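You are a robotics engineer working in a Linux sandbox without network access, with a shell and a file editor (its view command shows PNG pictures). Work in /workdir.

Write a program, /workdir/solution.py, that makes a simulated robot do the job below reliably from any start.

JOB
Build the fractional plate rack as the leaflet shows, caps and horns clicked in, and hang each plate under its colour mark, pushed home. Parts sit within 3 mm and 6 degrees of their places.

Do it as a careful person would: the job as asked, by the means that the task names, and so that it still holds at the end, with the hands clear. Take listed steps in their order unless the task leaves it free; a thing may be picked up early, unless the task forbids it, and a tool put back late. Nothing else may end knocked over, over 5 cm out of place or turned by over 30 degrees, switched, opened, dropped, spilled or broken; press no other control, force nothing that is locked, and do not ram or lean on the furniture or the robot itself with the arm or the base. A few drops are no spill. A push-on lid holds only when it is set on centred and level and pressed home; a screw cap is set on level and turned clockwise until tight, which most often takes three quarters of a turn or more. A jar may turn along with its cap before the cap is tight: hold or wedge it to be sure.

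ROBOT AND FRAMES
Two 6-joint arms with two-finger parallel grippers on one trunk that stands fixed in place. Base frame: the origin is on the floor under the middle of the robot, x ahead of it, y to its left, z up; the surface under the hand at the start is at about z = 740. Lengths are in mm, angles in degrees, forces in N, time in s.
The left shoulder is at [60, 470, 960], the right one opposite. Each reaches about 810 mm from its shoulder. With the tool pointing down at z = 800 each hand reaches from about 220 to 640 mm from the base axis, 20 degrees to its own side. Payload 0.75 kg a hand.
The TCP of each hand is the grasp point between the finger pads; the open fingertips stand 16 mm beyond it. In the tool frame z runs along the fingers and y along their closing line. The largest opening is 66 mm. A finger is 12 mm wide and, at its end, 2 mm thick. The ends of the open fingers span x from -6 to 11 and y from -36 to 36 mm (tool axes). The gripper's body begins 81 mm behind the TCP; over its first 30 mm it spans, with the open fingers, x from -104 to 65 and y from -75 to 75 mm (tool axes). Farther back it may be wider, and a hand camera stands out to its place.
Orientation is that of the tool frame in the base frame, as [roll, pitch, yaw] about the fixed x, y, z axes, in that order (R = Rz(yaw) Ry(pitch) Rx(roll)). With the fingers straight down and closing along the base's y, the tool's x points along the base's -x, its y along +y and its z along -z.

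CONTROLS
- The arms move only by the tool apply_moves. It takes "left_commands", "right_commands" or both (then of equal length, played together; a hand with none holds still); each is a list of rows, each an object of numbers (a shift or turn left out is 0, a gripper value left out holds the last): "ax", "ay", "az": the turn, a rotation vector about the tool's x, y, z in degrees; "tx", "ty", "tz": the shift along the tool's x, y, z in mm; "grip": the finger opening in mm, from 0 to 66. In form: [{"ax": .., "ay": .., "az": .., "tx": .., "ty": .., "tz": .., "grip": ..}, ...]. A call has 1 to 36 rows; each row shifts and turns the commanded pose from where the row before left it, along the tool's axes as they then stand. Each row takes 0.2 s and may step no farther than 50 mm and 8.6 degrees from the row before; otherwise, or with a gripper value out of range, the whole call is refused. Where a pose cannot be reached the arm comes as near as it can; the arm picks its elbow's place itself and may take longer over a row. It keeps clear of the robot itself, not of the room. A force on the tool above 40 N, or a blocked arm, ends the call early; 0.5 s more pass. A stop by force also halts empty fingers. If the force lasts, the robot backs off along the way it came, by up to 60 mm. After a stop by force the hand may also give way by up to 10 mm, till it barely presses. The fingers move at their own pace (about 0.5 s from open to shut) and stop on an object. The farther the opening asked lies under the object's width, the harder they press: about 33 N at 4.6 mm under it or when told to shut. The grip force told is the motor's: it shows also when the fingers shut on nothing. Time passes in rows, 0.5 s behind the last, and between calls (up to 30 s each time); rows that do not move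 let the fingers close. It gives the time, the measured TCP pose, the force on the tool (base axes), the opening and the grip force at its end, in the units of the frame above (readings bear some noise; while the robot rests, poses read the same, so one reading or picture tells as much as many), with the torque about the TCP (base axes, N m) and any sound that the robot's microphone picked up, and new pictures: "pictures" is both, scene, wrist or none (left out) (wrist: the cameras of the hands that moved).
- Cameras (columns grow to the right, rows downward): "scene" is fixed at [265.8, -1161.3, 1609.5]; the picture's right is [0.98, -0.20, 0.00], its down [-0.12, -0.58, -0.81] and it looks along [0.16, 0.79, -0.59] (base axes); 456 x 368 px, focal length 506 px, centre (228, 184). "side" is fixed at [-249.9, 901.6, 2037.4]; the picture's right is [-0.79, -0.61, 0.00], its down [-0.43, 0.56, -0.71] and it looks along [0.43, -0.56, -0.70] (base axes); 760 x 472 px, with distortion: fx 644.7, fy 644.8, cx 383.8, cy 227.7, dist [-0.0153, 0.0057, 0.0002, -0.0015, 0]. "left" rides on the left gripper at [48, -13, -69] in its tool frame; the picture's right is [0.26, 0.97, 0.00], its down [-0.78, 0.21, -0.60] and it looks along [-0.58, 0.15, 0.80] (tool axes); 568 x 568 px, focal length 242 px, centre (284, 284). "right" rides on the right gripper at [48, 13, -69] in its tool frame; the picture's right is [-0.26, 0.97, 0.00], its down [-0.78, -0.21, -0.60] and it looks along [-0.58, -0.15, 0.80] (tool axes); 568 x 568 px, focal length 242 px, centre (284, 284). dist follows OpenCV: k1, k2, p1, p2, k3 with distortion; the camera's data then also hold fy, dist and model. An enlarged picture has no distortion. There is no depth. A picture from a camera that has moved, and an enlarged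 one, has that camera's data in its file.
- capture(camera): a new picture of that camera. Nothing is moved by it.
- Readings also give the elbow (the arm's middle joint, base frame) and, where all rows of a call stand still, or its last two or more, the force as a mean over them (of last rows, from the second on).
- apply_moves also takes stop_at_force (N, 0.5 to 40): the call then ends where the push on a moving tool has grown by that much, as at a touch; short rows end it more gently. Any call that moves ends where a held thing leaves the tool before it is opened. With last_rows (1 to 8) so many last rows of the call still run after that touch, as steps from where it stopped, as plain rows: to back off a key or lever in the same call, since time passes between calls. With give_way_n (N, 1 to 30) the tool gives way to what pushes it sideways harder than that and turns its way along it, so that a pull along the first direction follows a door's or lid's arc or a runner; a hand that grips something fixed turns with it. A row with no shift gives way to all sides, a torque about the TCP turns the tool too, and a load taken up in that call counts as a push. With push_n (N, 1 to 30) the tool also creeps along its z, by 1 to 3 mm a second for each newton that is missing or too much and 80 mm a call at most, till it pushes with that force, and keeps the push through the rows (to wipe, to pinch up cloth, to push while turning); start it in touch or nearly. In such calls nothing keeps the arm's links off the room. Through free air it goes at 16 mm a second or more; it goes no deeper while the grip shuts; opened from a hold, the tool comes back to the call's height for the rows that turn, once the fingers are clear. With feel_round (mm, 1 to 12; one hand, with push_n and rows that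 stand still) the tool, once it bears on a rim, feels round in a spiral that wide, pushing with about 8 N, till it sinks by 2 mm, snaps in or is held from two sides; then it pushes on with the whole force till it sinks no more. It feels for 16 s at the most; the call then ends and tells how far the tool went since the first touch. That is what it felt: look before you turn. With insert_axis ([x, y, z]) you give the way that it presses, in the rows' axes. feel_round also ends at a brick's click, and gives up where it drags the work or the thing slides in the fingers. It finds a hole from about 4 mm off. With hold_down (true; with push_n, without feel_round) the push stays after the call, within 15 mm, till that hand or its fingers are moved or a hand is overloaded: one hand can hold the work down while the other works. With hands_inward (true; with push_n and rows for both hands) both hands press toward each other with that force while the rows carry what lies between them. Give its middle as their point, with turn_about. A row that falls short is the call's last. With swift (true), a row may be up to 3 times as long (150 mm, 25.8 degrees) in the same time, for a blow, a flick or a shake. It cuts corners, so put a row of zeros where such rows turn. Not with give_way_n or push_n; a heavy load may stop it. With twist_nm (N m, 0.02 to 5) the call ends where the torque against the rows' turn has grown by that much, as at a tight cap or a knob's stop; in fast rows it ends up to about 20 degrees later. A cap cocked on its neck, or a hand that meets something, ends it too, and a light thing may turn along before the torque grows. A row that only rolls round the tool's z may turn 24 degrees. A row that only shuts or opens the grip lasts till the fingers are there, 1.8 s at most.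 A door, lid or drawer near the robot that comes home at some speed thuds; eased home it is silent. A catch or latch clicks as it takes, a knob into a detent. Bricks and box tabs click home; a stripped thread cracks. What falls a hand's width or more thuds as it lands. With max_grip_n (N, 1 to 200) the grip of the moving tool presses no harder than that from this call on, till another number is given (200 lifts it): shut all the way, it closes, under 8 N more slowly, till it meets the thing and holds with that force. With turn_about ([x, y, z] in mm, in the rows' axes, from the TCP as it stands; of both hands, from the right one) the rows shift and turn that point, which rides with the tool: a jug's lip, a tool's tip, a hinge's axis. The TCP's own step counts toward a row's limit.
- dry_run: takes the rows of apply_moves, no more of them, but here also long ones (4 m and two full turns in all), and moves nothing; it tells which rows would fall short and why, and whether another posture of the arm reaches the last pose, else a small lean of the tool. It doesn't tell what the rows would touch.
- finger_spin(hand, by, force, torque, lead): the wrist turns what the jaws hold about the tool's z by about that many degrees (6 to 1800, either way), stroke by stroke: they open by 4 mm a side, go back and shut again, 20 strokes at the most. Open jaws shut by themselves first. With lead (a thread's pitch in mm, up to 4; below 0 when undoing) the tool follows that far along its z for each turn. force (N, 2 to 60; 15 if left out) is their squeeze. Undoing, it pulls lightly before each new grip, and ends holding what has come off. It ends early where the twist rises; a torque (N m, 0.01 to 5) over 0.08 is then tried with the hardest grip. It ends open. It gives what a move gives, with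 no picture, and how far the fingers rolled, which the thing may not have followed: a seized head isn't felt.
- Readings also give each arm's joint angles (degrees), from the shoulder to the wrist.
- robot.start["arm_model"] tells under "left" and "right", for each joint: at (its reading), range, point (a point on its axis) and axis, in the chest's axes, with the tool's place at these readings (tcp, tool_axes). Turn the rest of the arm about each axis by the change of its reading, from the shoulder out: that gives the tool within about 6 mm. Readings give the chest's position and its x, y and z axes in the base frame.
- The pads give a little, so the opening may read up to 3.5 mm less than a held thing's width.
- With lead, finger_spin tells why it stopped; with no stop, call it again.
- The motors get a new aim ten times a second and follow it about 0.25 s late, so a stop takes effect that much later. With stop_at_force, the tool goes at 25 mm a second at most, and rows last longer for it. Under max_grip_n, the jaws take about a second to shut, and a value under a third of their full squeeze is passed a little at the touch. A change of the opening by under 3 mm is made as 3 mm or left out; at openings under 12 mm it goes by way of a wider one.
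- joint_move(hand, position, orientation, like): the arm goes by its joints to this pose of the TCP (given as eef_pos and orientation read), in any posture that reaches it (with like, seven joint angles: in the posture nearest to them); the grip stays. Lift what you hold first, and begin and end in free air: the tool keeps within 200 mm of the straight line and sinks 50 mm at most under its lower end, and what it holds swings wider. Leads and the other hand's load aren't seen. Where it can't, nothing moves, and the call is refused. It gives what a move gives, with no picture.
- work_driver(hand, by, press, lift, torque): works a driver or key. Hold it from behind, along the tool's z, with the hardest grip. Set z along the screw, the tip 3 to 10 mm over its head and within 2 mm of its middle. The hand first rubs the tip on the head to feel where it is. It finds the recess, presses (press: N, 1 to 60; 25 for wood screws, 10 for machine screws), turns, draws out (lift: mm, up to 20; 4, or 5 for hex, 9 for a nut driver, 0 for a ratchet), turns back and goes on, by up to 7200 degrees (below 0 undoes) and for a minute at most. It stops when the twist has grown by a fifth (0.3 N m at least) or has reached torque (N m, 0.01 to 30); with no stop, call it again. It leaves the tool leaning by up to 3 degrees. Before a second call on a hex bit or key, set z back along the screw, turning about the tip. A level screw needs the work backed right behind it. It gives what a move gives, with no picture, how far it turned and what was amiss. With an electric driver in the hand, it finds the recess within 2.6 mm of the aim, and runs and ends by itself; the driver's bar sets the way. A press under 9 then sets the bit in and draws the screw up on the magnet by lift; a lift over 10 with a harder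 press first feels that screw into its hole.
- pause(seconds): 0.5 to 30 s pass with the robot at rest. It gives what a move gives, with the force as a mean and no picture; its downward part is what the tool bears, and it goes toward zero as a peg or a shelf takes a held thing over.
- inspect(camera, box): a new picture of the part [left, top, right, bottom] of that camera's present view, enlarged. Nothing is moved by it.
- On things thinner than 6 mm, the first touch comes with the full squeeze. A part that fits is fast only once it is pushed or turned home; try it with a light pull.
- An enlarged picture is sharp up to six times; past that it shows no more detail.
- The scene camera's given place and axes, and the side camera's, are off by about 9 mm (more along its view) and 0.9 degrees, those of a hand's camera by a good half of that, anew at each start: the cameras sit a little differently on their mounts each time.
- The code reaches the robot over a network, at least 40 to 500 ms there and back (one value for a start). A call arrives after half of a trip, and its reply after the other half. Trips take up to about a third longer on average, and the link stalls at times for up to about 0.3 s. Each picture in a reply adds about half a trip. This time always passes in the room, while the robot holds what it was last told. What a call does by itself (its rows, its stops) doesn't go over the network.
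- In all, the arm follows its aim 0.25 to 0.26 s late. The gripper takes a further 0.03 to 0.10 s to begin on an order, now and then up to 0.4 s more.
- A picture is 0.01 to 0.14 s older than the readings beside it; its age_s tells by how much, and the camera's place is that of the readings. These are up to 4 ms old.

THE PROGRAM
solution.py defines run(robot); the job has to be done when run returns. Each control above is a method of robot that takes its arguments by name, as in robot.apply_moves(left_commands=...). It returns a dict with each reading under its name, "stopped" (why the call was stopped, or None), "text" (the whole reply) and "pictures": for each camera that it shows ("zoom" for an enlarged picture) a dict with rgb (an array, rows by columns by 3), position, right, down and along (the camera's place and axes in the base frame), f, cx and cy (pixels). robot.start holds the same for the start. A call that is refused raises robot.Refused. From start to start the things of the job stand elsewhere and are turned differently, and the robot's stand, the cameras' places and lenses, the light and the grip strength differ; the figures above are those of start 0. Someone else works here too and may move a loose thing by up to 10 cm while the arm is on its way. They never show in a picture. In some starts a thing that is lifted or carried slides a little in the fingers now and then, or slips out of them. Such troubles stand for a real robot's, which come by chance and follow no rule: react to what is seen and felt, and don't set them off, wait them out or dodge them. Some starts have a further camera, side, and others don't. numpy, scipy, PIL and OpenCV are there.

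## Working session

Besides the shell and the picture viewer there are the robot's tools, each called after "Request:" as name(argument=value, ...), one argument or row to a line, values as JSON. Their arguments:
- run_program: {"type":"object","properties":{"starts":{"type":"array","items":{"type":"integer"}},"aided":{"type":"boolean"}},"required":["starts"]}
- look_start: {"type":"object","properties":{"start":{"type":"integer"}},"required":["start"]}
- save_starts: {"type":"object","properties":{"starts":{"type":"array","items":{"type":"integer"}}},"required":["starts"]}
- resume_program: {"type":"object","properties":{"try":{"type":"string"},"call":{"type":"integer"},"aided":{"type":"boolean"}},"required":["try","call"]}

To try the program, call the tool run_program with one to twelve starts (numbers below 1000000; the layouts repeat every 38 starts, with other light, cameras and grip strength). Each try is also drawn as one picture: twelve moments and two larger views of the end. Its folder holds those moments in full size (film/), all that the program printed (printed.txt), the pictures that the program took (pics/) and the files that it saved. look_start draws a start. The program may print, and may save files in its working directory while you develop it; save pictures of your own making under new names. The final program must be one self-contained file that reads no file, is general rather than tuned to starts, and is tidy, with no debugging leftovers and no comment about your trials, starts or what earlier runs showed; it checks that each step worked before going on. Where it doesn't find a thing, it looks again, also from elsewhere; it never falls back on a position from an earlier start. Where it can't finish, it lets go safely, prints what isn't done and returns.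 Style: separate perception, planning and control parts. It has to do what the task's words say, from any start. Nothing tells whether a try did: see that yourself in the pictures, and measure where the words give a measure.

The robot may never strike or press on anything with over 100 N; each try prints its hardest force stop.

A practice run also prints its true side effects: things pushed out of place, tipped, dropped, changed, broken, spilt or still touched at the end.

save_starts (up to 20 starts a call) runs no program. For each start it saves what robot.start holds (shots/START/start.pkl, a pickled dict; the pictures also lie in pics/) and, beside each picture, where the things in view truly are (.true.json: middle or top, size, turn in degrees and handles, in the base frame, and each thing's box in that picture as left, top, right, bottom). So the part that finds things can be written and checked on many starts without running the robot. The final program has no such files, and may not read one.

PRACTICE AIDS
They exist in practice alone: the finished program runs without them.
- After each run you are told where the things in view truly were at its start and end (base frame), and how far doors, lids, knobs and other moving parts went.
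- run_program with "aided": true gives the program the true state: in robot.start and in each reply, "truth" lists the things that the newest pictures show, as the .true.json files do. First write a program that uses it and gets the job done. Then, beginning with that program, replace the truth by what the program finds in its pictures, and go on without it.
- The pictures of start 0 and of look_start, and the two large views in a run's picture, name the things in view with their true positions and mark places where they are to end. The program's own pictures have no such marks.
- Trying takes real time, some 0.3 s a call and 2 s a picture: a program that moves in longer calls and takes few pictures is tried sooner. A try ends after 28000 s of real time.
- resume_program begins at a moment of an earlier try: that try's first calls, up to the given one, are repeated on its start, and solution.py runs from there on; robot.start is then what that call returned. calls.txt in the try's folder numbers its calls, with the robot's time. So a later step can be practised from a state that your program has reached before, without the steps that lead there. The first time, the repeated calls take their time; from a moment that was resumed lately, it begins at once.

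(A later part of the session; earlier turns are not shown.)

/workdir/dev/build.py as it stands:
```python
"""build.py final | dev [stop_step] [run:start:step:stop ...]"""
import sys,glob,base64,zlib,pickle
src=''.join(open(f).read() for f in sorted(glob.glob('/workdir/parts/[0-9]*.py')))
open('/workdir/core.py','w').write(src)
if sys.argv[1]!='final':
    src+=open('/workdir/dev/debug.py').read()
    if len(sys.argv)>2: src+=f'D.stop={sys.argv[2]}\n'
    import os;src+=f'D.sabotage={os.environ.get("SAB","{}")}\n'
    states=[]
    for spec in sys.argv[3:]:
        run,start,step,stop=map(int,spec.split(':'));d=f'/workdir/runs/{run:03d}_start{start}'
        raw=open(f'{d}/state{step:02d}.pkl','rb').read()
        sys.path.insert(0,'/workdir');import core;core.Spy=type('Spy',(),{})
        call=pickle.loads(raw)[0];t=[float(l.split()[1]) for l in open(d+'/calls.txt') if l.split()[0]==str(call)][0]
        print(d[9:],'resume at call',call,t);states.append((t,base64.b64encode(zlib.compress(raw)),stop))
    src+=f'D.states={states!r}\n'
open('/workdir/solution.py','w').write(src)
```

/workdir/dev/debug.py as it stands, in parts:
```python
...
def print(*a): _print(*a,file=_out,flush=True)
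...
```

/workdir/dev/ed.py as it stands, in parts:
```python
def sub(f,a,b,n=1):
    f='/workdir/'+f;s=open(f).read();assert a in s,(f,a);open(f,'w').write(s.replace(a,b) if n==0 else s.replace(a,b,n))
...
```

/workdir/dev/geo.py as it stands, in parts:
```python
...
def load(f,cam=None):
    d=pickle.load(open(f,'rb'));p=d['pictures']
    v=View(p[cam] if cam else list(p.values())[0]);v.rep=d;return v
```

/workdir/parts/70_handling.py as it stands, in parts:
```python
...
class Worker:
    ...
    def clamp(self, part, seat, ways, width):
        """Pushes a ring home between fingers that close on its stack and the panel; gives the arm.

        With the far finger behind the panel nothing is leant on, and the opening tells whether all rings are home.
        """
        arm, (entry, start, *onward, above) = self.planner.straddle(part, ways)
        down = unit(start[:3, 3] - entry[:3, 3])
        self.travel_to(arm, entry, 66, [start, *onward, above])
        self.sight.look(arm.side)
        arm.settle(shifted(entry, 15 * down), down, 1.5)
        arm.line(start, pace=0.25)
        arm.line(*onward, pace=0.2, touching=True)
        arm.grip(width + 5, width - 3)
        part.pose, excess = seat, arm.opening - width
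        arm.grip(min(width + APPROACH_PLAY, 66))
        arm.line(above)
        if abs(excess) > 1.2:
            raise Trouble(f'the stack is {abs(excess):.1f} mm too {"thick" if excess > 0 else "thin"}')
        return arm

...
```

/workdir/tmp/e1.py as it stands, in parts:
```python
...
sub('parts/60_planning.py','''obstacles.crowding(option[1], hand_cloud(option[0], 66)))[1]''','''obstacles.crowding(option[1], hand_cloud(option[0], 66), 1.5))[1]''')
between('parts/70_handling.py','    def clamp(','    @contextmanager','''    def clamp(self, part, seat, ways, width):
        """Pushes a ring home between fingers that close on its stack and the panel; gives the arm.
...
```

```bash
cd /workdir; dev/sm 57; for s in 250 255; do grep -E "grip \([0-9.]+, [0-9.]+\)" runs/057_start$s/log.txt | awk '{print $3,$5,$6,$8,$9}' | tr '\n' ';'; echo; done; tail -n 45 runs/057_start255/log.txt | cut -c1-200
```

```text
14 s[(0.81,260,[105,1,6])];24 s[(0.9,172,[-154,23,11])];30 s[(0.85,217,[77,-527,11])];30 gr7.0w12;!the panel has caught on a post;75 gl0.3w30.2;!the cap is no longer where it was;86 s[(0.86,259,[-138,-26,11])];86 gl1.6w30.2;115 gr0.1w30.2;139 gr3.2w47.4;170 gr0.0w47.4;181 gl2.9w47.4;216 gr3.3w47.4;249 gr0.5w8.0;282 gr0.2w8.0;314 gr0.2w8.0;347 gl0.1w4.0;378 gl0.3w4.0;408 gl0.5w4.0;438 gl0.5w4.0;469 gl0.4w6.0;502 gl0.5

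l (25.0, 17.0) 19.7 8.0N;r (25.0, 17.0) 19.7 7.8N;r (25.0, 17.0) 19.7 8.7N;l (29.0, 21.0) 23.8 7.7N;l (33.0, 25.0) 27.8 6.7N;l (37.0, 29.0) 31.6 6.8N;l (41.0, 33.0) 35.4 7.0N;r (31.0, 23.0) 26.1 7.7N;r (37.0, 29.0) 32.2 8.4N;r (43.0, 35.0) 38.3 8.2N;r (49.0, 41.0) 44.4 8.3N;r (35.0, 27.0) 29.9 7.6N;r (45.0, 37.0) 39.4 6.8N;l (41.0, 33.0) 35.4 6.3N;r (49.0, 41.0) 44.4 8.7N;r (45.0, 37.0) 39.4 6.7N;
l (25.0, 17.0) 20.0 9.7N;r (25.0, 17.0) 20.0 8.5N;r (25.0, 17.0) 20.0 8.2N;l (29.0, 21.0) 23.7 9.7N;l (33.0, 25.0) 27.8 9.1N;l (37.0, 29.0) 31.4 8.3N;l (41.0, 33.0) 35.5 8.6N;r (31.0, 23.0) 25.9 9.8N;r (37.0, 29.0) 32.2 10.2N;r (43.0, 35.0) 38.1 9.4N;r (49.0, 41.0) 44.4 9.6N;r (35.0, 27.0) 29.6 8.7N;r (45.0, 37.0) 39.6 8.4N;l (41.0, 33.0) 35.5 9.0N;r (49.0, 41.0) 44.4 10.2N;r (45.0, 37.0) 39.6 8.7N;
[694 1117s]    bear left q0.74/1209 [-0.3 -0.  -0.5 -0.  -0.   0. ]
[695 1118s]   l move 14 err [ 0.1  0.3 -0.5  0.1  0.2 -0.1] dq[  4  19 -27   2  30   3] F[-10.1   8.6   0.5] g65.9
[696 1120s]   l move 30 err [ 0.9  0.7 -0.2  0.1  0.2 -0.1] dq[ 12  24 -45   2  44   5] F[-10.5   9.9   0.3] g65.9
[697 1121s]   l touch 1 err [ 0.1 -0.2 -0.8 -0.3  0.2  0.3] dq[  8   4  15 -36 -26  -1] F[ 14.4 -10.9  -2. ] g65.9
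[698 1122s]   l grip (41.0, 33.0) -> 35.5 9.0N
[699 1123s]   l grip (54.0,) -> 54.4 0.1N
[700 1125s]   l move 61 err [ 1.3 -0.5  0.7 -0.2 -0.3 -0.1] dq[  3   3 -15  -2 -21  22] F[12.4 -9.7 -0.3] g54.4
[701 1127s]   r move 241 err [ 0.7 -1.8 -5.3 -0.9  0.1  0.2] dq[-13  46  17   0   2 -41] F[-1.5 -9.9  1.2] g65.9
[702 1127s]    bear left q0.71/1123 [ 0.2 -0.  -0.4 -0.   0.   0. ]
[703 1127s]    bear right q0.63/1571 [ 0.4 -0.6  0.1 -0.1 -0.1  0.2]
[703 1127s]    guesses 135@-28.5,67 135@-28.9,67 138@-29.3,67 127@-29.7,67 -132@-37.7,67 -161@-49.1,66 -159@-51.7,67 -181@-56.0,67 -244@-64.6,67
[703 1127s]    meas orange q0.79/478 d[ 2.7 -0.4  0.4 -0.  -0.2 -0.2] sd[0.6 0.6 0.6] at [-29.3 111.6  67.2] ax[1.0, -0.0, 0.0] err [-1.3 -0.4  1.2] yaw -90.0 tilt 91 
[703 1127s] === STEP 16 teal plate 4
[704 1133s]   l move 422 err [-2.2  1.1 -1.2 -0.5  0.3 -0.1] dq[ 64 -26  40 -66  11  82] F[ 5.4 -0.9  2. ] g54.4
[705 1135s]   r move 165 err [-1.2 -1.7 -5.9 -0.8  0.6 -0. ] dq[  3  59  -4 -27  42  18] F[-11.9  -8.2  -0.1] g65.9
[706 1135s]    bear right q0.73/1323 [-0.1 -0.2 -0.1  0.  -0.   0. ]
[707 1137s]   r move 10 err [ 1.4 -0.1  0.2  0.1  0.1 -0. ] dq[-14  23 -46  10  24  -9] F[1.6 0.6 3.3] g65.9
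[708 1138s]   r move 31 err [-0.3  0.6 -0.3  0.1 -0.  -0. ] dq[  5  -2  12   5 -20   1] F[1.9 2.  3.2] g65.9
[709 1140s]   r touch 1 err [-0.2  0.6 -1.6  0.   0.   0.1] dq[ 5 20 -7  4 -9 -9] F[-2.2 -4.   1. ] g65.9
[710 1142s]   r grip (49.0, 41.0) -> 44.4 10.2N
[711 1143s]   r grip (62.0,) -> 62.2 0.0N
[712 1145s]   r move 59 err [-0.7 -0.9 -3.2 -0.1  0.1 -0.1] dq[ -1  -1  62  -1 -44  -1] F[-0.2  0.2 -4.5] g62.2
[713 1148s]   l move 486 err [ 2.   2.7 -6.   0.6  0.1  0.5] dq[ 21  59   7  27  25 -39] F[-3.4  9.2  2. ] g65.9
[714 1148s]    bear right q0.71/1256 [-0.1 -0.1 -0.3  0.   0.   0. ]
[715 1148s]    bear left q0.62/1247 [ 0.4 -0.5 -0.7  0.  -0.1 -0.1]
[715 1148s]    guesses 141@-35.6,67 143@-36.0,67 144@-36.3,67 140@-36.7,67 -157@-47.9,67 -171@-54.7,67 -187@-60.2,67 -206@-64.8,67 -243@-68.2,66
[715 1148s]    meas teal q0.81/461 d[ 2.7  0.1 -0.2  0.   0.3  0.3] sd[0.6 0.5 0.5] at [-36.3   0.1  66.6] ax[1.0, 0.01, -0.0] err [-1.3  0.1  0.6] yaw -90.0 tilt 91 
[715 1148s] === STEP 18 white plate 2
[716 1152s]   r move 93 err [-0.3  0.4  0.2  0.3  0.1 -0.1] dq[-5 -7  7 27 -8 -1] F[10.5  7.7 -0.8] g65.9
[717 1152s]    bear right q0.68/1304 [ 0.2  0.3 -0.1 -0.   0.   0. ]
[718 1154s]   r move 16 err [ 0.4 -1.2 -0.3 -0.2  0.1 -0. ] dq[ -9   7  -7 -11  18  -4] F[0.6 1.1 2.5] g65.9
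[719 1155s]   r move 31 err [ 0.1 -1.  -0.9  0.  -0.1 -0.1] dq[ -9  -8  33  -4 -34  -2] F[1.9 1.4 2.1] g65.9
[720 1156s]   r touch 1 err [-0.1 -0.7 -0.3 -0.1  0.2 -0. ] dq[ -8   9 -10   5  24  -5] F[-8.8 -6.7  0.3] g65.9
[721 1158s]   r grip (45.0, 37.0) -> 39.6 8.7N
[722 1160s]   r grip (58.0,) -> 58.5 0.0N
[723 1161s]   r move 58 err [-0.5 -0.5 -1.6 -0.  -0.  -0.2] dq[  0  -6  42  -3 -36  16] F[ 0.8  0.2 -4. ] g58.5
[724 1163s]   l move 108 err [ 1.1  1.7 -5.8  1.  -0.3  0. ] dq[ 0 54  6 49 33  9] F[-2.9 13.9 -0.2] g65.9
[725 1163s]    bear right q0.67/1280 [ 0.   0.1  0.1 -0.   0.1  0. ]
[726 1163s]    bear left q0.66/1078 [ 0.2 -1.  -0.7 -0.  -0.   0.2]
[726 1163s]    guesses 137@-29.6,67 138@-29.9,67 138@-30.3,67 138@-30.7,67 -152@-39.2,67 -201@-47.9,67 -216@-58.0,67 -218@-58.7,67 -212@-61.8,68
[726 1163s]    meas white q0.78/494 d[2.7 0.1 0.3 0.  0.  0.1] sd[0.6 0.5 0.5] at [ -30.3 -111.9   67.1] ax[-1.0, -0.0, 0.0] err [-1.3  0.1  1.1] yaw 92.0 tilt 89 
[727 1168s]   r move 330 err [-2.7 -0.3 -0.   0.5 -0.1 -0.1] dq[-41 -62  50  55  -3 -37] F[6.1 0.7 2. ] g65.9
[728 1173s]   l move 572 err [-1.6  0.8 -0.1 -0.7  0.1  0.2] dq[ 67 -30  25 -80   9  60] F[ 5.9 -1.6  2.3] g65.9
The rack is built and every plate hangs in its place.
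[728 1173s] cpu 184
```

```bash
cd /workdir && cat dev/sm; grep -hE "^(the |orange|teal|white|Stop|Not)" runs/057_start*/log.txt; grep -h "TEXT" runs/057_start*/log.txt | cut -d']' -f2- | cut -c1-110 | sed 's/[0-9.]\+/N/g' | sort | uniq -c | sort -rn | head -20; ./py dev/stats.py 57
```

```text
#!/bin/bash
# sm RUN [start]: one line for each drop or trouble
dev/lg $1 0 9000 $2 | grep -E 'DROP|search [a-z]+ \[|^[a-zA-Z]|grasp|TEXT|REVIEW|AGAIN' | grep -vE 'heard: (thud|snap)$' | sed -E 's/ q\[.*//; s/ row [0-9]+ of [0-9]+//; s/^[a-z0-9 ]+: /!/; s/ has slipped from the fingers/ slip/; s/; the commanded.*//; s/grasp ([a-z]+) ([0-9.]+) ([lr])[a-z]+ w/g\3\2w/; s/search [a-z]+ /s/; s/, /,/g' | cut -c1-${3:-90} | tr '\n' ';' | sed 's/### /\n/g' | cut -c1-${4:-420}
echo
the panel: the panel has caught on a post
the left cap: the cap is no longer where it was
the horn under the teal mark: the horn has slipped from the fingers
     10     TEXT heard: snap
      1     TEXT stopped in row N (right hand): the held thing left the tool; the commanded pose is now the measured o
## 057_start250 calls 30 [45, 40, 24, 31, 46, 33, 33, 32, 33, 31, 30, 30, 31, 33, 35, 31, 36, 34, 37, 3, 3, 11, 12, 12] snaps 1:20 2:20 3:25 4:25 5:21
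    54/0 the panel: the panel has caught on a post
    77/1 meas cap q0.00/64 BAD
    78/1 the left cap: the cap is no longer where it was
    80/1 search for cap [([-138, -26, 7], 14.0, 0), ([77, -525, 7], -80.0, 0)]
    85/1 bear left q0.12/61 BAD
    716/18 The rack is built and every plate hangs in its place.
## 057_start255 calls 30 [27, 28, 44, 33, 47, 43, 34, 34, 30, 31, 31, 30, 34, 32, 31, 31, 35, 40, 41, 3, 3, 11, 12, 13] snaps 1:20 2:20 3:25 4:25 5:21
    216/5 stopped in row 5 (right hand): the held thing left the tool
    217/5 the horn under the teal mark: the horn has slipped from the fingers
    219/5 search for horn []
    728/18 The rack is built and every plate hangs in its place.
```

```bash
cd /workdir && ./py - <<'EOF'
from ed import *
sub('parts/70_handling.py','if abs(excess) > 1.2:','if abs(excess) > 1.5:')
EOF
grep -n "excess" parts/70_handling.py; ./py dev/build.py final && ./py dev/unused.py; rm -rf parts_v7; cp -r parts parts_v7; cp solution.py tmp/final_v7.py; ./py dev/build.py dev 19
```

```text
240:        part.pose, excess = seat, arm.opening - width
243:        if abs(excess) > 1.5:
244:            raise Trouble(f'the stack is {abs(excess):.1f} mm too {"thick" if excess > 0 else "thin"}')
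```

Request:
run_program(
  starts=[84,88,91,92,107,108,111,113],
  aided=true,
)

```text
start 84: the program ran to its end; ended at 1214 s after 737 calls; force stops 0; side effects: none; picture: runs/058_start84/film.png
truly, at the start (base frame, mm): plywood back panel middle [595.0, -20.0, 796.0], turned -90.0 degrees; rubber bumper middle [415.0, -412.0, 779.0], turned -90.0 degrees; orange eighth-kilo plate middle [415.0, 243.0, 788.0], turned -90.0 degrees; orange eighth-kilo plate middle [487.0, 243.0, 788.0], turned -90.0 degrees; orange eighth-kilo plate middle [451.0, 363.0, 788.0], turned -90.0 degrees; orange eighth-kilo plate middle [523.0, 363.0, 788.0], turned -90.0 degrees; rubber bumper middle [451.0, -412.0, 779.0], turned -90.0 degrees; teal quarter-kilo plate middle [451.0, 242.0, 792.0], turned -90.0 degrees; teal quarter-kilo plate middle [559.0, 242.0, 792.0], turned -90.0 degrees; teal quarter-kilo plate middle [415.0, 362.0, 792.0], turned -90.0 degrees; teal quarter-kilo plate middle [559.0, 362.0, 792.0], turned -90.0 degrees; rubber bumper middle [487.0, -411.0, 779.0], turned -90.0 degrees; white half-kilo plate middle [523.0, 242.0, 796.0], turned -90.0 degrees; white half-kilo plate middle [487.0, 362.0, 796.0], turned -90.0 degrees; channel cap middle [695.0, -432.0, 747.0], turned -135.0 degrees; channel cap middle [224.0, -320.0, 747.0], turned -142.0 degrees
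truly, at the end (base frame, mm): plywood back panel middle [490.0, -20.0, 802.0], turned -90.0 degrees; rubber bumper middle [480.0, 92.0, 807.0], turned 91.0 degrees; orange eighth-kilo plate middle [474.0, 92.0, 806.0], turned -90.0 degrees; orange eighth-kilo plate middle [470.0, 92.0, 806.0], turned -90.0 degrees; orange eighth-kilo plate middle [466.0, 92.0, 806.0], turned -90.0 degrees; orange eighth-kilo plate middle [462.0, 92.0, 806.0], turned -90.0 degrees; rubber bumper middle [480.0, -20.0, 807.0], turned 91.0 degrees; teal quarter-kilo plate middle [473.0, -20.0, 806.0], turned -90.0 degrees; teal quarter-kilo plate middle [467.0, -20.0, 806.0], turned -90.0 degrees; teal quarter-kilo plate middle [461.0, -20.0, 806.0], turned -90.0 degrees; teal quarter-kilo plate middle [454.0, -20.0, 806.0], turned -90.0 degrees; rubber bumper middle [480.0, -132.0, 807.0], turned 90.0 degrees; white half-kilo plate middle [471.0, -132.0, 806.0], turned -90.0 degrees; white half-kilo plate middle [461.0, -132.0, 806.0], turned -91.0 degrees; channel cap middle [490.0, -187.0, 850.0], turned -90.0 degrees; channel cap middle [490.0, 147.0, 850.0], turned 90.0 degrees

start 88: the program ran to its end; ended at 1116 s after 717 calls; force stops 0; side effects: none; picture: runs/058_start88/film.png
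truly, at the start (base frame, mm): plywood back panel middle [595.0, -20.0, 796.0], turned -90.0 degrees; rubber bumper middle [415.0, -412.0, 779.0], turned -90.0 degrees; orange eighth-kilo plate middle [415.0, 243.0, 788.0], turned -90.0 degrees; orange eighth-kilo plate middle [487.0, 243.0, 788.0], turned -90.0 degrees; orange eighth-kilo plate middle [451.0, 363.0, 788.0], turned -90.0 degrees; orange eighth-kilo plate middle [523.0, 363.0, 788.0], turned -90.0 degrees; rubber bumper middle [451.0, -412.0, 779.0], turned -90.0 degrees; teal quarter-kilo plate middle [451.0, 242.0, 792.0], turned -90.0 degrees; teal quarter-kilo plate middle [559.0, 242.0, 792.0], turned -90.0 degrees; teal quarter-kilo plate middle [415.0, 362.0, 792.0], turned -90.0 degrees; teal quarter-kilo plate middle [559.0, 362.0, 792.0], turned -90.0 degrees; rubber bumper middle [487.0, -412.0, 779.0], turned -90.0 degrees; white half-kilo plate middle [523.0, 242.0, 796.0], turned -90.0 degrees; white half-kilo plate middle [487.0, 362.0, 796.0], turned -90.0 degrees; channel cap middle [494.0, -514.0, 747.0], turned -14.0 degrees; channel cap middle [323.0, 15.0, 747.0], turned -110.0 degrees
truly, at the end (base frame, mm): plywood back panel middle [490.0, -19.0, 802.0], turned -90.0 degrees; rubber bumper middle [480.0, -19.0, 807.0], turned 91.0 degrees; orange eighth-kilo plate middle [474.0, 93.0, 806.0], turned -90.0 degrees; orange eighth-kilo plate middle [470.0, 93.0, 806.0], turned -90.0 degrees; orange eighth-kilo plate middle [466.0, 93.0, 806.0], turned -90.0 degrees; orange eighth-kilo plate middle [462.0, 93.0, 806.0], turned -90.0 degrees; rubber bumper middle [480.0, 93.0, 807.0], turned 91.0 degrees; teal quarter-kilo plate middle [473.0, -19.0, 806.0], turned -90.0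 degrees; teal quarter-kilo plate middle [454.0, -19.0, 806.0], turned 89.0 degrees; teal quarter-kilo plate middle [467.0, -19.0, 806.0], turned -90.0 degrees; teal quarter-kilo plate middle [460.0, -20.0, 806.0], turned -90.0 degrees; rubber bumper middle [480.0, -131.0, 807.0], turned 90.0 degrees; white half-kilo plate middle [471.0, -131.0, 806.0], turned -90.0 degrees; white half-kilo plate middle [461.0, -131.0, 806.0], turned 90.0 degrees; channel cap middle [490.0, -187.0, 850.0], turned 90.0 degrees; channel cap middle [490.0, 147.0, 850.0], turned -90.0 degrees

start 91: the program ran to its end; ended at 1351 s after 728 calls; force stops 0; side effects: none; picture: runs/058_start91/film.png
truly, at the start (base frame, mm): plywood back panel middle [595.0, -20.0, 796.0], turned -90.0 degrees; rubber bumper middle [415.0, -412.0, 779.0], turned -90.0 degrees; orange eighth-kilo plate middle [415.0, 243.0, 788.0], turned -90.0 degrees; orange eighth-kilo plate middle [487.0, 243.0, 788.0], turned -90.0 degrees; orange eighth-kilo plate middle [451.0, 363.0, 788.0], turned -90.0 degrees; orange eighth-kilo plate middle [523.0, 363.0, 788.0], turned -90.0 degrees; rubber bumper middle [451.0, -412.0, 779.0], turned -90.0 degrees; teal quarter-kilo plate middle [451.0, 242.0, 792.0], turned -90.0 degrees; teal quarter-kilo plate middle [559.0, 242.0, 792.0], turned -90.0 degrees; teal quarter-kilo plate middle [415.0, 362.0, 792.0], turned -90.0 degrees; teal quarter-kilo plate middle [559.0, 362.0, 792.0], turned -90.0 degrees; rubber bumper middle [487.0, -412.0, 779.0], turned -90.0 degrees; white half-kilo plate middle [523.0, 242.0, 796.0], turned -90.0 degrees; white half-kilo plate middle [487.0, 362.0, 796.0], turned -90.0 degrees; channel cap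 middle [715.0, -273.0, 747.0], turned -156.0 degrees; channel cap middle [330.0, -234.0, 747.0], turned 3.0 degrees
truly, at the end (base frame, mm): plywood back panel middle [490.0, -20.0, 802.0], turned -90.0 degrees; rubber bumper middle [480.0, 92.0, 807.0], turned -89.0 degrees; orange eighth-kilo plate middle [474.0, 92.0, 806.0], turned -90.0 degrees; orange eighth-kilo plate middle [470.0, 91.0, 806.0], turned -90.0 degrees; orange eighth-kilo plate middle [466.0, 91.0, 806.0], turned -90.0 degrees; orange eighth-kilo plate middle [462.0, 91.0, 806.0], turned -90.0 degrees; rubber bumper middle [480.0, -20.0, 807.0], turned -90.0 degrees; teal quarter-kilo plate middle [473.0, -20.0, 806.0], turned -90.0 degrees; teal quarter-kilo plate middle [461.0, -21.0, 806.0], turned -90.0 degrees; teal quarter-kilo plate middle [467.0, -21.0, 806.0], turned -90.0 degrees; teal quarter-kilo plate middle [454.0, -20.0, 806.0], turned -90.0 degrees; rubber bumper middle [480.0, -132.0, 807.0], turned -90.0 degrees; white half-kilo plate middle [471.0, -132.0, 806.0], turned -90.0 degrees; white half-kilo plate middle [461.0, -132.0, 806.0], turned -91.0 degrees; channel cap middle [490.0, -187.0, 850.0], turned -90.0 degrees; channel cap middle [490.0, 147.0, 850.0], turned 90.0 degrees

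start 92: the program ran to its end; ended at 1215 s after 701 calls; force stops 0; side effects: none; picture: runs/058_start92/film.png
truly, at the start (base frame, mm): plywood back panel middle [595.0, -120.0, 796.0], turned -90.0 degrees; rubber bumper middle [415.0, -512.0, 779.0], turned -90.0 degrees; orange eighth-kilo plate middle [415.0, 143.0, 788.0], turned -90.0 degrees; orange eighth-kilo plate middle [487.0, 143.0, 788.0], turned -90.0 degrees; orange eighth-kilo plate middle [451.0, 263.0, 788.0], turned -90.0 degrees; orange eighth-kilo plate middle [523.0, 263.0, 788.0], turned -90.0 degrees; rubber bumper middle [451.0, -512.0, 779.0], turned -90.0 degrees; teal quarter-kilo plate middle [451.0, 142.0, 792.0], turned -90.0 degrees; teal quarter-kilo plate middle [559.0, 142.0, 792.0], turned -90.0 degrees; teal quarter-kilo plate middle [415.0, 262.0, 792.0], turned -90.0 degrees; teal quarter-kilo plate middle [559.0, 262.0, 792.0], turned -90.0 degrees; rubber bumper middle [487.0, -511.0, 779.0], turned -90.0 degrees; white half-kilo plate middle [523.0, 142.0, 796.0], turned -90.0 degrees; white half-kilo plate middle [487.0, 262.0, 796.0], turned -90.0 degrees; channel cap middle [352.0, 1.0, 747.0], turned 97.0 degrees; rack horn middle [581.0, -361.0, 767.0], turned -90.0 degrees
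truly, at the end (base frame, mm): plywood back panel middle [490.0, -120.0, 802.0], turned -90.0 degrees; rubber bumper middle [480.0, -8.0, 807.0], turned 91.0 degrees; orange eighth-kilo plate middle [474.0, -8.0, 806.0], turned -90.0 degrees; orange eighth-kilo plate middle [470.0, -8.0, 806.0], turned -90.0 degrees; orange eighth-kilo plate middle [466.0, -8.0, 806.0], turned -90.0 degrees; orange eighth-kilo plate middle [462.0, -8.0, 806.0], turned -90.0 degrees; rubber bumper middle [480.0, -120.0, 807.0], turned 90.0 degrees; teal quarter-kilo plate middle [473.0, -120.0, 806.0], turned -91.0 degrees; teal quarter-kilo plate middle [461.0, -120.0, 806.0], turned -90.0 degrees; teal quarter-kilo plate middle [467.0, -120.0, 806.0], turned -91.0 degrees; teal quarter-kilo plate middle [454.0, -120.0, 806.0], turned -91.0 degrees; rubber bumper middle [480.0, -232.0, 807.0], turned 90.0 degrees; white half-kilo plate middle [461.0, -232.0, 806.0], turned -90.0 degrees; white half-kilo plate middle [471.0, -232.0, 806.0], turned -85.0 degrees; channel cap middle [490.0, 47.0, 850.0], turned 90.0 degrees; channel cap middle [490.0, -287.0, 850.0], turned -90.0 degrees

start 107: the program ran to its end; ended at 1154 s after 689 calls; force stops 0; side effects: none; picture: runs/058_start107/film.png
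truly, at the start (base frame, mm): plywood back panel middle [595.0, -120.0, 796.0], turned -90.0 degrees; rubber bumper middle [415.0, -512.0, 779.0], turned -90.0 degrees; orange eighth-kilo plate middle [415.0, 143.0, 788.0], turned -90.0 degrees; orange eighth-kilo plate middle [487.0, 143.0, 788.0], turned -90.0 degrees; orange eighth-kilo plate middle [451.0, 263.0, 788.0], turned -90.0 degrees; orange eighth-kilo plate middle [523.0, 263.0, 788.0], turned -90.0 degrees; rubber bumper middle [451.0, -512.0, 779.0], turned -90.0 degrees; teal quarter-kilo plate middle [451.0, 142.0, 792.0], turned -90.0 degrees; teal quarter-kilo plate middle [559.0, 142.0, 792.0], turned -90.0 degrees; teal quarter-kilo plate middle [415.0, 262.0, 792.0], turned -90.0 degrees; teal quarter-kilo plate middle [559.0, 262.0, 792.0], turned -90.0 degrees; rubber bumper middle [487.0, -512.0, 779.0], turned -90.0 degrees; white half-kilo plate middle [523.0, 142.0, 796.0], turned -90.0 degrees; white half-kilo plate middle [487.0, 262.0, 796.0], turned -90.0 degrees; channel cap middle [344.0, -141.0, 747.0], turned -129.0 degrees; channel cap middle [285.0, -554.0, 747.0], turned 81.0 degrees
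truly, at the end (base frame, mm): plywood back panel middle [491.0, -119.0, 802.0], turned -90.0 degrees; rubber bumper middle [481.0, -7.0, 807.0], turned 90.0 degrees; orange eighth-kilo plate middle [476.0, -7.0, 806.0], turned -91.0 degrees; orange eighth-kilo plate middle [472.0, -7.0, 806.0], turned -90.0 degrees; orange eighth-kilo plate middle [468.0, -7.0, 806.0], turned -91.0 degrees; orange eighth-kilo plate middle [464.0, -7.0, 806.0], turned -91.0 degrees; rubber bumper middle [481.0, -119.0, 807.0], turned 90.0 degrees; teal quarter-kilo plate middle [474.0, -119.0, 806.0], turned -91.0 degrees; teal quarter-kilo plate middle [462.0, -119.0, 806.0], turned -90.0 degrees; teal quarter-kilo plate middle [468.0, -119.0, 806.0], turned -91.0 degrees; teal quarter-kilo plate middle [455.0, -119.0, 806.0], turned -91.0 degrees; rubber bumper middle [480.0, -231.0, 807.0], turned 90.0 degrees; white half-kilo plate middle [461.0, -232.0, 806.0], turned -91.0 degrees; white half-kilo plate middle [471.0, -231.0, 806.0], turned 73.0 degrees; channel cap middle [490.0, -287.0, 850.0], turned -90.0 degrees; channel cap middle [492.0, 47.0, 850.0], turned 89.0 degrees

start 108: the program ran to its end; ended at 1176 s after 691 calls; force stops 0; side effects: none; picture: runs/058_start108/film.png
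truly, at the start (base frame, mm): plywood back panel middle [552.0, -65.0, 790.0], turned -89.0 degrees; rubber bumper middle [415.0, -462.0, 779.0], turned -90.0 degrees; orange eighth-kilo plate middle [415.0, 193.0, 788.0], turned -90.0 degrees; orange eighth-kilo plate middle [487.0, 193.0, 788.0], turned -90.0 degrees; orange eighth-kilo plate middle [451.0, 313.0, 788.0], turned -90.0 degrees; orange eighth-kilo plate middle [523.0, 313.0, 788.0], turned -90.0 degrees; rubber bumper middle [451.0, -462.0, 779.0], turned -90.0 degrees; teal quarter-kilo plate middle [451.0, 192.0, 792.0], turned -90.0 degrees; teal quarter-kilo plate middle [559.0, 192.0, 792.0], turned -90.0 degrees; teal quarter-kilo plate middle [415.0, 312.0, 792.0], turned -90.0 degrees; teal quarter-kilo plate middle [559.0, 312.0, 792.0], turned -90.0 degrees; rubber bumper middle [487.0, -462.0, 779.0], turned -90.0 degrees; white half-kilo plate middle [523.0, 192.0, 796.0], turned -90.0 degrees; white half-kilo plate middle [487.0, 312.0, 796.0], turned -90.0 degrees; channel cap middle [673.0, -439.0, 747.0], turned 28.0 degrees; channel cap middle [363.0, -127.0, 747.0], turned 162.0 degrees
truly, at the end (base frame, mm): plywood back panel middle [490.0, -69.0, 802.0], turned -90.0 degrees; rubber bumper middle [480.0, 43.0, 807.0], turned 91.0 degrees; orange eighth-kilo plate middle [474.0, 43.0, 806.0], turned -90.0 degrees; orange eighth-kilo plate middle [470.0, 43.0, 806.0], turned -90.0 degrees; orange eighth-kilo plate middle [466.0, 43.0, 806.0], turned -90.0 degrees; orange eighth-kilo plate middle [462.0, 43.0, 806.0], turned -90.0 degrees; rubber bumper middle [480.0, -69.0, 807.0], turned 90.0 degrees; teal quarter-kilo plate middle [473.0, -69.0, 806.0], turned -90.0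 degrees; teal quarter-kilo plate middle [461.0, -69.0, 806.0], turned -90.0 degrees; teal quarter-kilo plate middle [467.0, -69.0, 806.0], turned -91.0 degrees; teal quarter-kilo plate middle [455.0, -69.0, 806.0], turned 90.0 degrees; rubber bumper middle [480.0, -181.0, 807.0], turned 90.0 degrees; white half-kilo plate middle [461.0, -182.0, 806.0], turned -91.0 degrees; white half-kilo plate middle [471.0, -181.0, 806.0], turned 59.0 degrees; channel cap middle [490.0, -237.0, 850.0], turned 90.0 degrees; channel cap middle [490.0, 97.0, 850.0], turned 90.0 degrees

start 111: the program ran to its end; ended at 1153 s after 694 calls; force stops 0; side effects: none; picture: runs/058_start111/film.png
truly, at the start (base frame, mm): plywood back panel middle [595.0, -20.0, 796.0], turned -90.0 degrees; rubber bumper middle [415.0, -412.0, 779.0], turned -90.0 degrees; orange eighth-kilo plate middle [415.0, 243.0, 788.0], turned -90.0 degrees; orange eighth-kilo plate middle [487.0, 243.0, 788.0], turned -90.0 degrees; orange eighth-kilo plate middle [451.0, 363.0, 788.0], turned -90.0 degrees; orange eighth-kilo plate middle [523.0, 363.0, 788.0], turned -90.0 degrees; rubber bumper middle [451.0, -412.0, 779.0], turned -90.0 degrees; teal quarter-kilo plate middle [451.0, 242.0, 792.0], turned -90.0 degrees; teal quarter-kilo plate middle [559.0, 242.0, 792.0], turned -90.0 degrees; teal quarter-kilo plate middle [415.0, 362.0, 792.0], turned -90.0 degrees; teal quarter-kilo plate middle [559.0, 362.0, 792.0], turned -90.0 degrees; rubber bumper middle [487.0, -412.0, 779.0], turned -90.0 degrees; white half-kilo plate middle [523.0, 242.0, 796.0], turned -90.0 degrees; white half-kilo plate middle [487.0, 362.0, 796.0], turned -90.0 degrees; channel cap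 middle [447.0, -517.0, 747.0], turned -158.0 degrees; channel cap middle [362.0, -137.0, 747.0], turned -75.0 degrees
truly, at the end (base frame, mm): plywood back panel middle [490.0, -20.0, 802.0], turned -90.0 degrees; rubber bumper middle [480.0, 92.0, 807.0], turned -89.0 degrees; orange eighth-kilo plate middle [474.0, 92.0, 806.0], turned -90.0 degrees; orange eighth-kilo plate middle [470.0, 92.0, 806.0], turned -90.0 degrees; orange eighth-kilo plate middle [466.0, 92.0, 806.0], turned -90.0 degrees; orange eighth-kilo plate middle [462.0, 92.0, 806.0], turned -90.0 degrees; rubber bumper middle [480.0, -20.0, 807.0], turned -90.0 degrees; teal quarter-kilo plate middle [473.0, -19.0, 806.0], turned -90.0 degrees; teal quarter-kilo plate middle [467.0, -19.0, 806.0], turned -90.0 degrees; teal quarter-kilo plate middle [461.0, -20.0, 806.0], turned -90.0 degrees; teal quarter-kilo plate middle [455.0, -20.0, 806.0], turned 90.0 degrees; rubber bumper middle [480.0, -132.0, 807.0], turned -90.0 degrees; white half-kilo plate middle [471.0, -131.0, 806.0], turned -90.0 degrees; white half-kilo plate middle [461.0, -132.0, 806.0], turned -91.0 degrees; channel cap middle [490.0, -187.0, 850.0], turned -89.0 degrees; channel cap middle [490.0, 147.0, 850.0], turned -90.0 degrees

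start 113: the program ran to its end; ended at 1071 s after 679 calls; force stops 0; side effects: none; picture: runs/058_start113/film.png
truly, at the start (base frame, mm): plywood back panel middle [558.0, -116.0, 790.0], turned -89.0 degrees; rubber bumper middle [415.0, -512.0, 779.0], turned -90.0 degrees; orange eighth-kilo plate middle [415.0, 143.0, 788.0], turned -90.0 degrees; orange eighth-kilo plate middle [487.0, 143.0, 788.0], turned -90.0 degrees; orange eighth-kilo plate middle [451.0, 263.0, 788.0], turned -90.0 degrees; orange eighth-kilo plate middle [523.0, 263.0, 788.0], turned -90.0 degrees; rubber bumper middle [451.0, -512.0, 779.0], turned -90.0 degrees; teal quarter-kilo plate middle [451.0, 142.0, 792.0], turned -90.0 degrees; teal quarter-kilo plate middle [559.0, 142.0, 792.0], turned -90.0 degrees; teal quarter-kilo plate middle [415.0, 262.0, 792.0], turned -90.0 degrees; teal quarter-kilo plate middle [559.0, 262.0, 792.0], turned -90.0 degrees; rubber bumper middle [487.0, -511.0, 779.0], turned -90.0 degrees; white half-kilo plate middle [523.0, 142.0, 796.0], turned -90.0 degrees; white half-kilo plate middle [487.0, 262.0, 796.0], turned -90.0 degrees; channel cap middle [344.0, -74.0, 747.0], turned -129.0 degrees; channel cap middle [382.0, -363.0, 747.0], turned -127.0 degrees
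truly, at the end (base frame, mm): plywood back panel middle [490.0, -119.0, 802.0], turned -90.0 degrees; rubber bumper middle [480.0, -7.0, 807.0], turned 90.0 degrees; orange eighth-kilo plate middle [474.0, -7.0, 806.0], turned -90.0 degrees; orange eighth-kilo plate middle [470.0, -7.0, 806.0], turned -90.0 degrees; orange eighth-kilo plate middle [466.0, -7.0, 806.0], turned -90.0 degrees; orange eighth-kilo plate middle [462.0, -7.0, 806.0], turned -90.0 degrees; rubber bumper middle [480.0, -119.0, 807.0], turned 90.0 degrees; teal quarter-kilo plate middle [473.0, -120.0, 806.0], turned -91.0 degrees; teal quarter-kilo plate middle [461.0, -120.0, 806.0], turned -90.0 degrees; teal quarter-kilo plate middle [467.0, -119.0, 806.0], turned -91.0 degrees; teal quarter-kilo plate middle [454.0, -119.0, 806.0], turned 89.0 degrees; rubber bumper middle [480.0, -231.0, 807.0], turned 90.0 degrees; white half-kilo plate middle [461.0, -231.0, 806.0], turned -90.0 degrees; white half-kilo plate middle [471.0, -232.0, 806.0], turned -86.0 degrees; channel cap middle [490.0, 47.0, 850.0], turned -90.0 degrees; channel cap middle [490.0, -287.0, 850.0], turned -90.0 degrees
```

```bash
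cd /workdir; ./py dev/stats.py 58 | cut -c1-170
```

```text
## 058_start84 calls 30 [28, 46, 28, 32, 49, 39, 35, 34, 35, 33, 33, 30, 30, 34, 37, 33, 35, 38, 35, 3, 3, 12, 13, 12] snaps 1:20 2:20 3:25 4:21 5:21
    737/18 The rack is built and every plate hangs in its place.
## 058_start88 calls 30 [40, 26, 27, 33, 71, 32, 34, 32, 31, 31, 31, 30, 30, 33, 32, 32, 31, 34, 34, 3, 3, 12, 12, 13] snaps 1:20 2:20 3:25 4:17 5:21
    60/0 fingertip press
    200/4 the horn under the orange mark: the horn has caught on its way in
    717/18 The rack is built and every plate hangs in its place.
## 058_start91 calls 30 [34, 45, 26, 32, 46, 35, 35, 47, 33, 29, 31, 31, 30, 33, 31, 31, 34, 36, 35, 3, 3, 11, 14, 13] snaps 1:20 2:20 3:21 4:21 5:26
    1/-1 head pan, tilt: [-7.1, 53.1]
    46/0 the panel: the panel has slid in the fingers
    49/0 head pan, tilt: [-7.1, 53.1]
    728/18 The rack is built and every plate hangs in its place.
## 058_start92 calls 28 [27, 25, 51, 31, 38, 30, 32, 30, 31, 33, 32, 33, 31, 31, 33, 31, 32, 41, 39, 3, 3, 11, 12, 13] snaps 1:20 2:20 3:21 4:26 5:25
    23/-1 bear left q0.19/43 BAD
    80/2 search for cap [([0, 167, 110], 90.0, 0), ([171, -111, 7], -79.0, 0)]
    701/18 The rack is built and every plate hangs in its place.
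## 058_start107 calls 30 [26, 24, 26, 29, 34, 33, 34, 34, 28, 30, 32, 36, 33, 34, 34, 34, 33, 40, 42, 3, 3, 12, 12, 13] snaps 1:20 2:20 3:21 4:21 5:21
    689/18 The rack is built and every plate hangs in its place.
## 058_start108 calls 30 [27, 24, 23, 34, 43, 29, 34, 31, 29, 33, 34, 33, 31, 34, 33, 32, 32, 41, 42, 3, 3, 11, 12, 13] snaps 1:20 2:20 3:25 4:21 5:21
    691/18 The rack is built and every plate hangs in its place.
## 058_start111 calls 30 [34, 25, 28, 33, 47, 32, 35, 33, 31, 31, 33, 34, 34, 30, 32, 30, 34, 33, 33, 3, 3, 11, 12, 13] snaps 1:20 2:20 3:17 4:25 5:21
    43/0 the panel: the panel has slid in the fingers
    694/18 The rack is built and every plate hangs in its place.
## 058_start113 calls 30 [25, 25, 24, 32, 30, 33, 36, 31, 29, 33, 33, 34, 30, 31, 32, 34, 34, 41, 40, 3, 3, 11, 12, 13] snaps 1:20 2:20 3:25 4:21 5:25
    679/18 The rack is built and every plate hangs in its place.
```

View /workdir/runs/058_start108/film.png

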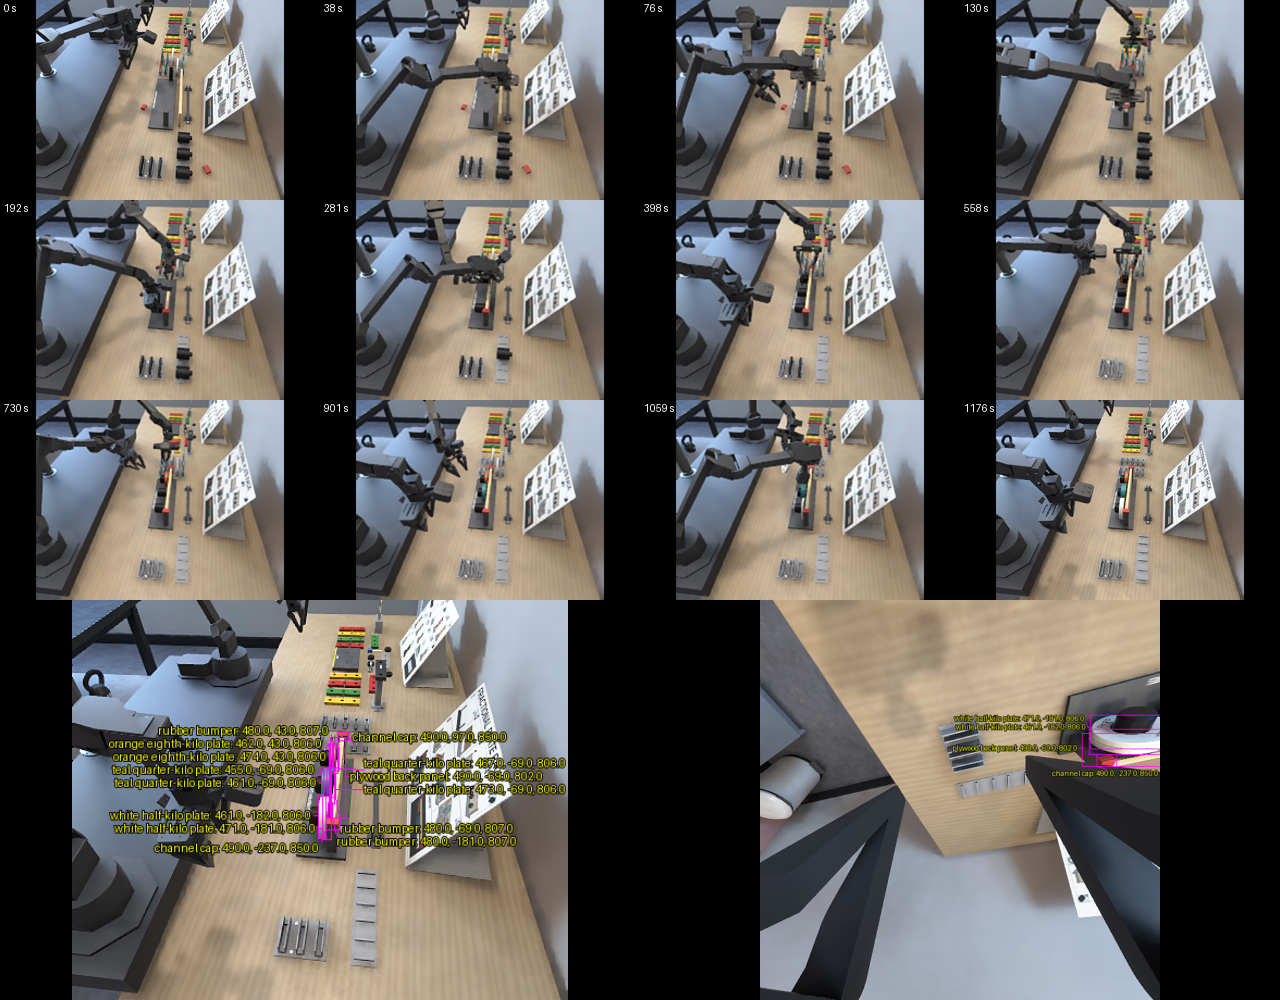

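```bash
cd /workdir && grep -E "meas white" runs/058_start108/log.txt | cut -c1-190 | tail -8; grep -hE "grip \([0-9.]+, [0-9.]+\)" runs/058_start*/log.txt | sed -E 's/.*grip \(([0-9.]+), [0-9.]+\) -> ([0-9.]+) ([0-9.]+)N/\1 \2 \3/' | awk '{e=$2-($1-5); if(e<lo)lo=e; if(e>hi)hi=e; n++; if($3>f)f=$3} END{print n, lo, hi, f}'
```

```text
[609 1035s]    meas white q0.79/169 d[-0.   0.1 -0.3  0.   0.1 -0.1] sd[0.2 0.5 0.8] at [ 33.  263.   55.6] ax[1.0, -0.0, -0.0] err [-0.   1.  -0.4] yaw -90.0 tilt 90 
[611 1037s]    meas white q0.77/212 d[-0.  -0.1 -0.6 -0.  -0.   0. ] sd[0.1 0.4 0.6] at [ 33.  262.9  55. ] ax[1.0, -0.0, -0.0] err [-0.   0.9 -1. ] yaw -90.0 tilt 90 
[619 1052s]    meas white q0.71/216 d[ 0.1 -1.1 -0.6 -1.3 -0.4  1.1] sd[0.9 1.6 1.3] at [-122.1   63.5  206. ] ax[0.87, 0.33, -0.38] err [ 0.9 -0.5  2. ] yaw -60.0 tilt 68 
[621 1059s]    meas white q0.73/185 d[ 0.   0.3  0.2 -0.   0.1 -0.1] sd[1.1 1.2 1.2] at [-122.5   63.6  206.6] ax[0.86, 0.33, -0.38] err [ 1.5 -1.4  2.6] yaw -60.0 tilt 68 
[623 1061s]    meas white q0.68/227 d[-0.2  0.3  0.3 -0.1  0.3 -0.3] sd[0.6 0.5 0.6] at [-123.    63.6  206.9] ax[0.86, 0.32, -0.39] err [ 1.  -1.4  1.9] yaw -60.0 tilt 68 
[632 1077s]    meas white q0.79/573 d[ 0.   0.7 -0.7  1.7  0.2 -0. ] sd[0.2 2.  0.7] at [ -76.6 -110.9   69.3] ax[1.0, -0.0, -0.0] err [ 0.4 -0.9  1.3] yaw -90.0 tilt 90 
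[649 1104s]    meas white q0.82/494 d[ 8.4  0.2  0.1  0.  -0.5  0.1] sd[0.6 0.5 0.5] at [ -29.6 -111.8   66.9] ax[1.0, 0.0, 0.01] err [-0.6  0.2  0.9] yaw -91.0 tilt 91 
[689 1166s]    meas white q0.81/492 d[ 8.   0.2  0.2 -0.  -0.2  0.2] sd[0.6 0.5 0.5] at [ -30.  -111.7   67. ] ax[1.0, 0.0, 0.0] err [-1.   0.3  1. ] yaw -91.0 tilt 91 
129 -0.7 1.1 14.6
```

```bash
cd /workdir && grep -E "meas white" runs/058_start108/log.txt | cut -c1-190 | head -9 | tail -4; for d in runs/058_start*; do echo -n "$d: "; grep -hE "grip \([0-9.]+, [0-9.]+\)" $d/log.txt | sed -E 's/.*grip \(([0-9.]+), [0-9.]+\) -> ([0-9.]+) ([0-9.]+)N/\1 \2 \3/' | awk '{printf "%.1f/%.0f ", $2-($1-5), $3}'; echo; done; ./py - <<'EOF'
import glob,pickle,core
core.Spy=type('Spy',(),{})
f=sorted(glob.glob('runs/058_start108/view*.pkl'))
for g in f[-1:]:
    t=pickle.load(open(g,'rb'))[-1]
    for e in t:
        if 'white' in e['name']: print(e)
EOF
```

```text
[589 1005s]    meas white q0.87/660 d[ 0.   0.1 -0.4  0.2  0.5 -0. ] sd[0.2 1.9 0.7] at [ -73.9 -113.3   65.6] ax[-1.0, 0.0, 0.01] err [ 0.1 -0.3  0.6] yaw -94.0 tilt 90 
[607 1028s]    meas white q0.88/509 d[ 0.1  0.3 -0.   0.  -0.3  0. ] sd[0.6 0.5 0.5] at [ -18.9 -111.7   66.8] ax[-1.0, -0.0, -0.01] err [ 0.1 -0.7  0.8] yaw 22.0 tilt 89 
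[609 1035s]    meas white q0.79/169 d[-0.   0.1 -0.3  0.   0.1 -0.1] sd[0.2 0.5 0.8] at [ 33.  263.   55.6] ax[1.0, -0.0, -0.0] err [-0.   1.  -0.4] yaw -90.0 tilt 90 
[611 1037s]    meas white q0.77/212 d[-0.  -0.1 -0.6 -0.  -0.   0. ] sd[0.1 0.4 0.6] at [ 33.  262.9  55. ] ax[1.0, -0.0, -0.0] err [-0.   0.9 -1. ] yaw -90.0 tilt 90 
runs/058_start107: -0.3/10 -0.3/8 -0.3/9 -0.2/9 -0.5/9 -0.4/8 -0.6/8 -0.1/10 0.1/10 0.1/9 0.3/10 -0.3/9 -0.6/8 -0.6/7 0.3/9 -0.6/8 
runs/058_start108: -0.2/8 -0.2/7 -0.2/8 -0.2/8 -0.4/8 -0.4/8 -0.4/6 0.0/9 0.0/8 0.2/8 0.2/8 -0.4/8 -0.4/7 -0.4/7 0.2/8 -0.4/7 
runs/058_start111: 0.0/7 0.0/8 0.0/7 -0.3/7 -0.2/7 -0.6/7 -0.5/7 -0.1/7 0.2/8 0.1/7 0.4/8 0.0/7 -0.4/7 -0.5/6 0.4/8 -0.4/6 
runs/058_start113: -0.1/9 -0.1/10 -0.1/8 -0.2/9 -0.4/10 -0.5/9 -0.7/9 -0.1/10 0.2/10 0.1/10 0.1/10 -0.3/9 -0.5/9 -0.7/8 0.4/10 -0.5/8 
runs/058_start84: -0.2/8 0.0/8 0.0/7 -0.2/8 -0.3/8 -0.3/8 -0.5/7 -0.1/8 0.2/8 0.2/9 0.5/9 -0.1/8 -0.6/7 -0.4/6 0.5/9 -0.6/7 
runs/058_start88: -0.3/9 -0.3/10 -0.3/8 -0.2/10 -0.2/9 -0.4/9 -0.6/8 0.1/10 0.2/10 0.3/9 0.4/10 -0.4/8 -0.6/8 -0.6/8 0.4/9 -0.6/8 
runs/058_start91: -0.2/9 1.1/15 0.5/10 -0.2/9 -0.3/10 -0.2/8 -0.3/10 -0.5/8 -0.1/10 0.0/10 0.1/10 0.2/10 -0.2/9 -0.6/8 -0.5/9 0.2/10 -0.6/8 
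runs/058_start92: -0.2/7 -0.2/9 -0.2/9 0.0/8 -0.3/8 -0.3/7 -0.6/7 0.2/9 0.1/9 0.3/8 0.4/9 -0.3/8 -0.4/7 -0.6/6 0.2/9 -0.4/7 
{'name': 'white half-kilo plate', 'centre': [461.0, -182.0, 806.0], 'size': [104.0, 104.0, 10.0], 'yaw': -91.0, 'tilt': 91, 'foot_top_z': [733.0, 879.0]}
{'name': 'white half-kilo plate', 'centre': [471.0, -181.0, 806.0], 'size': [104.0, 104.0, 10.0], 'yaw': 59.0, 'tilt': 89, 'foot_top_z': [753.0, 859.0]}
```

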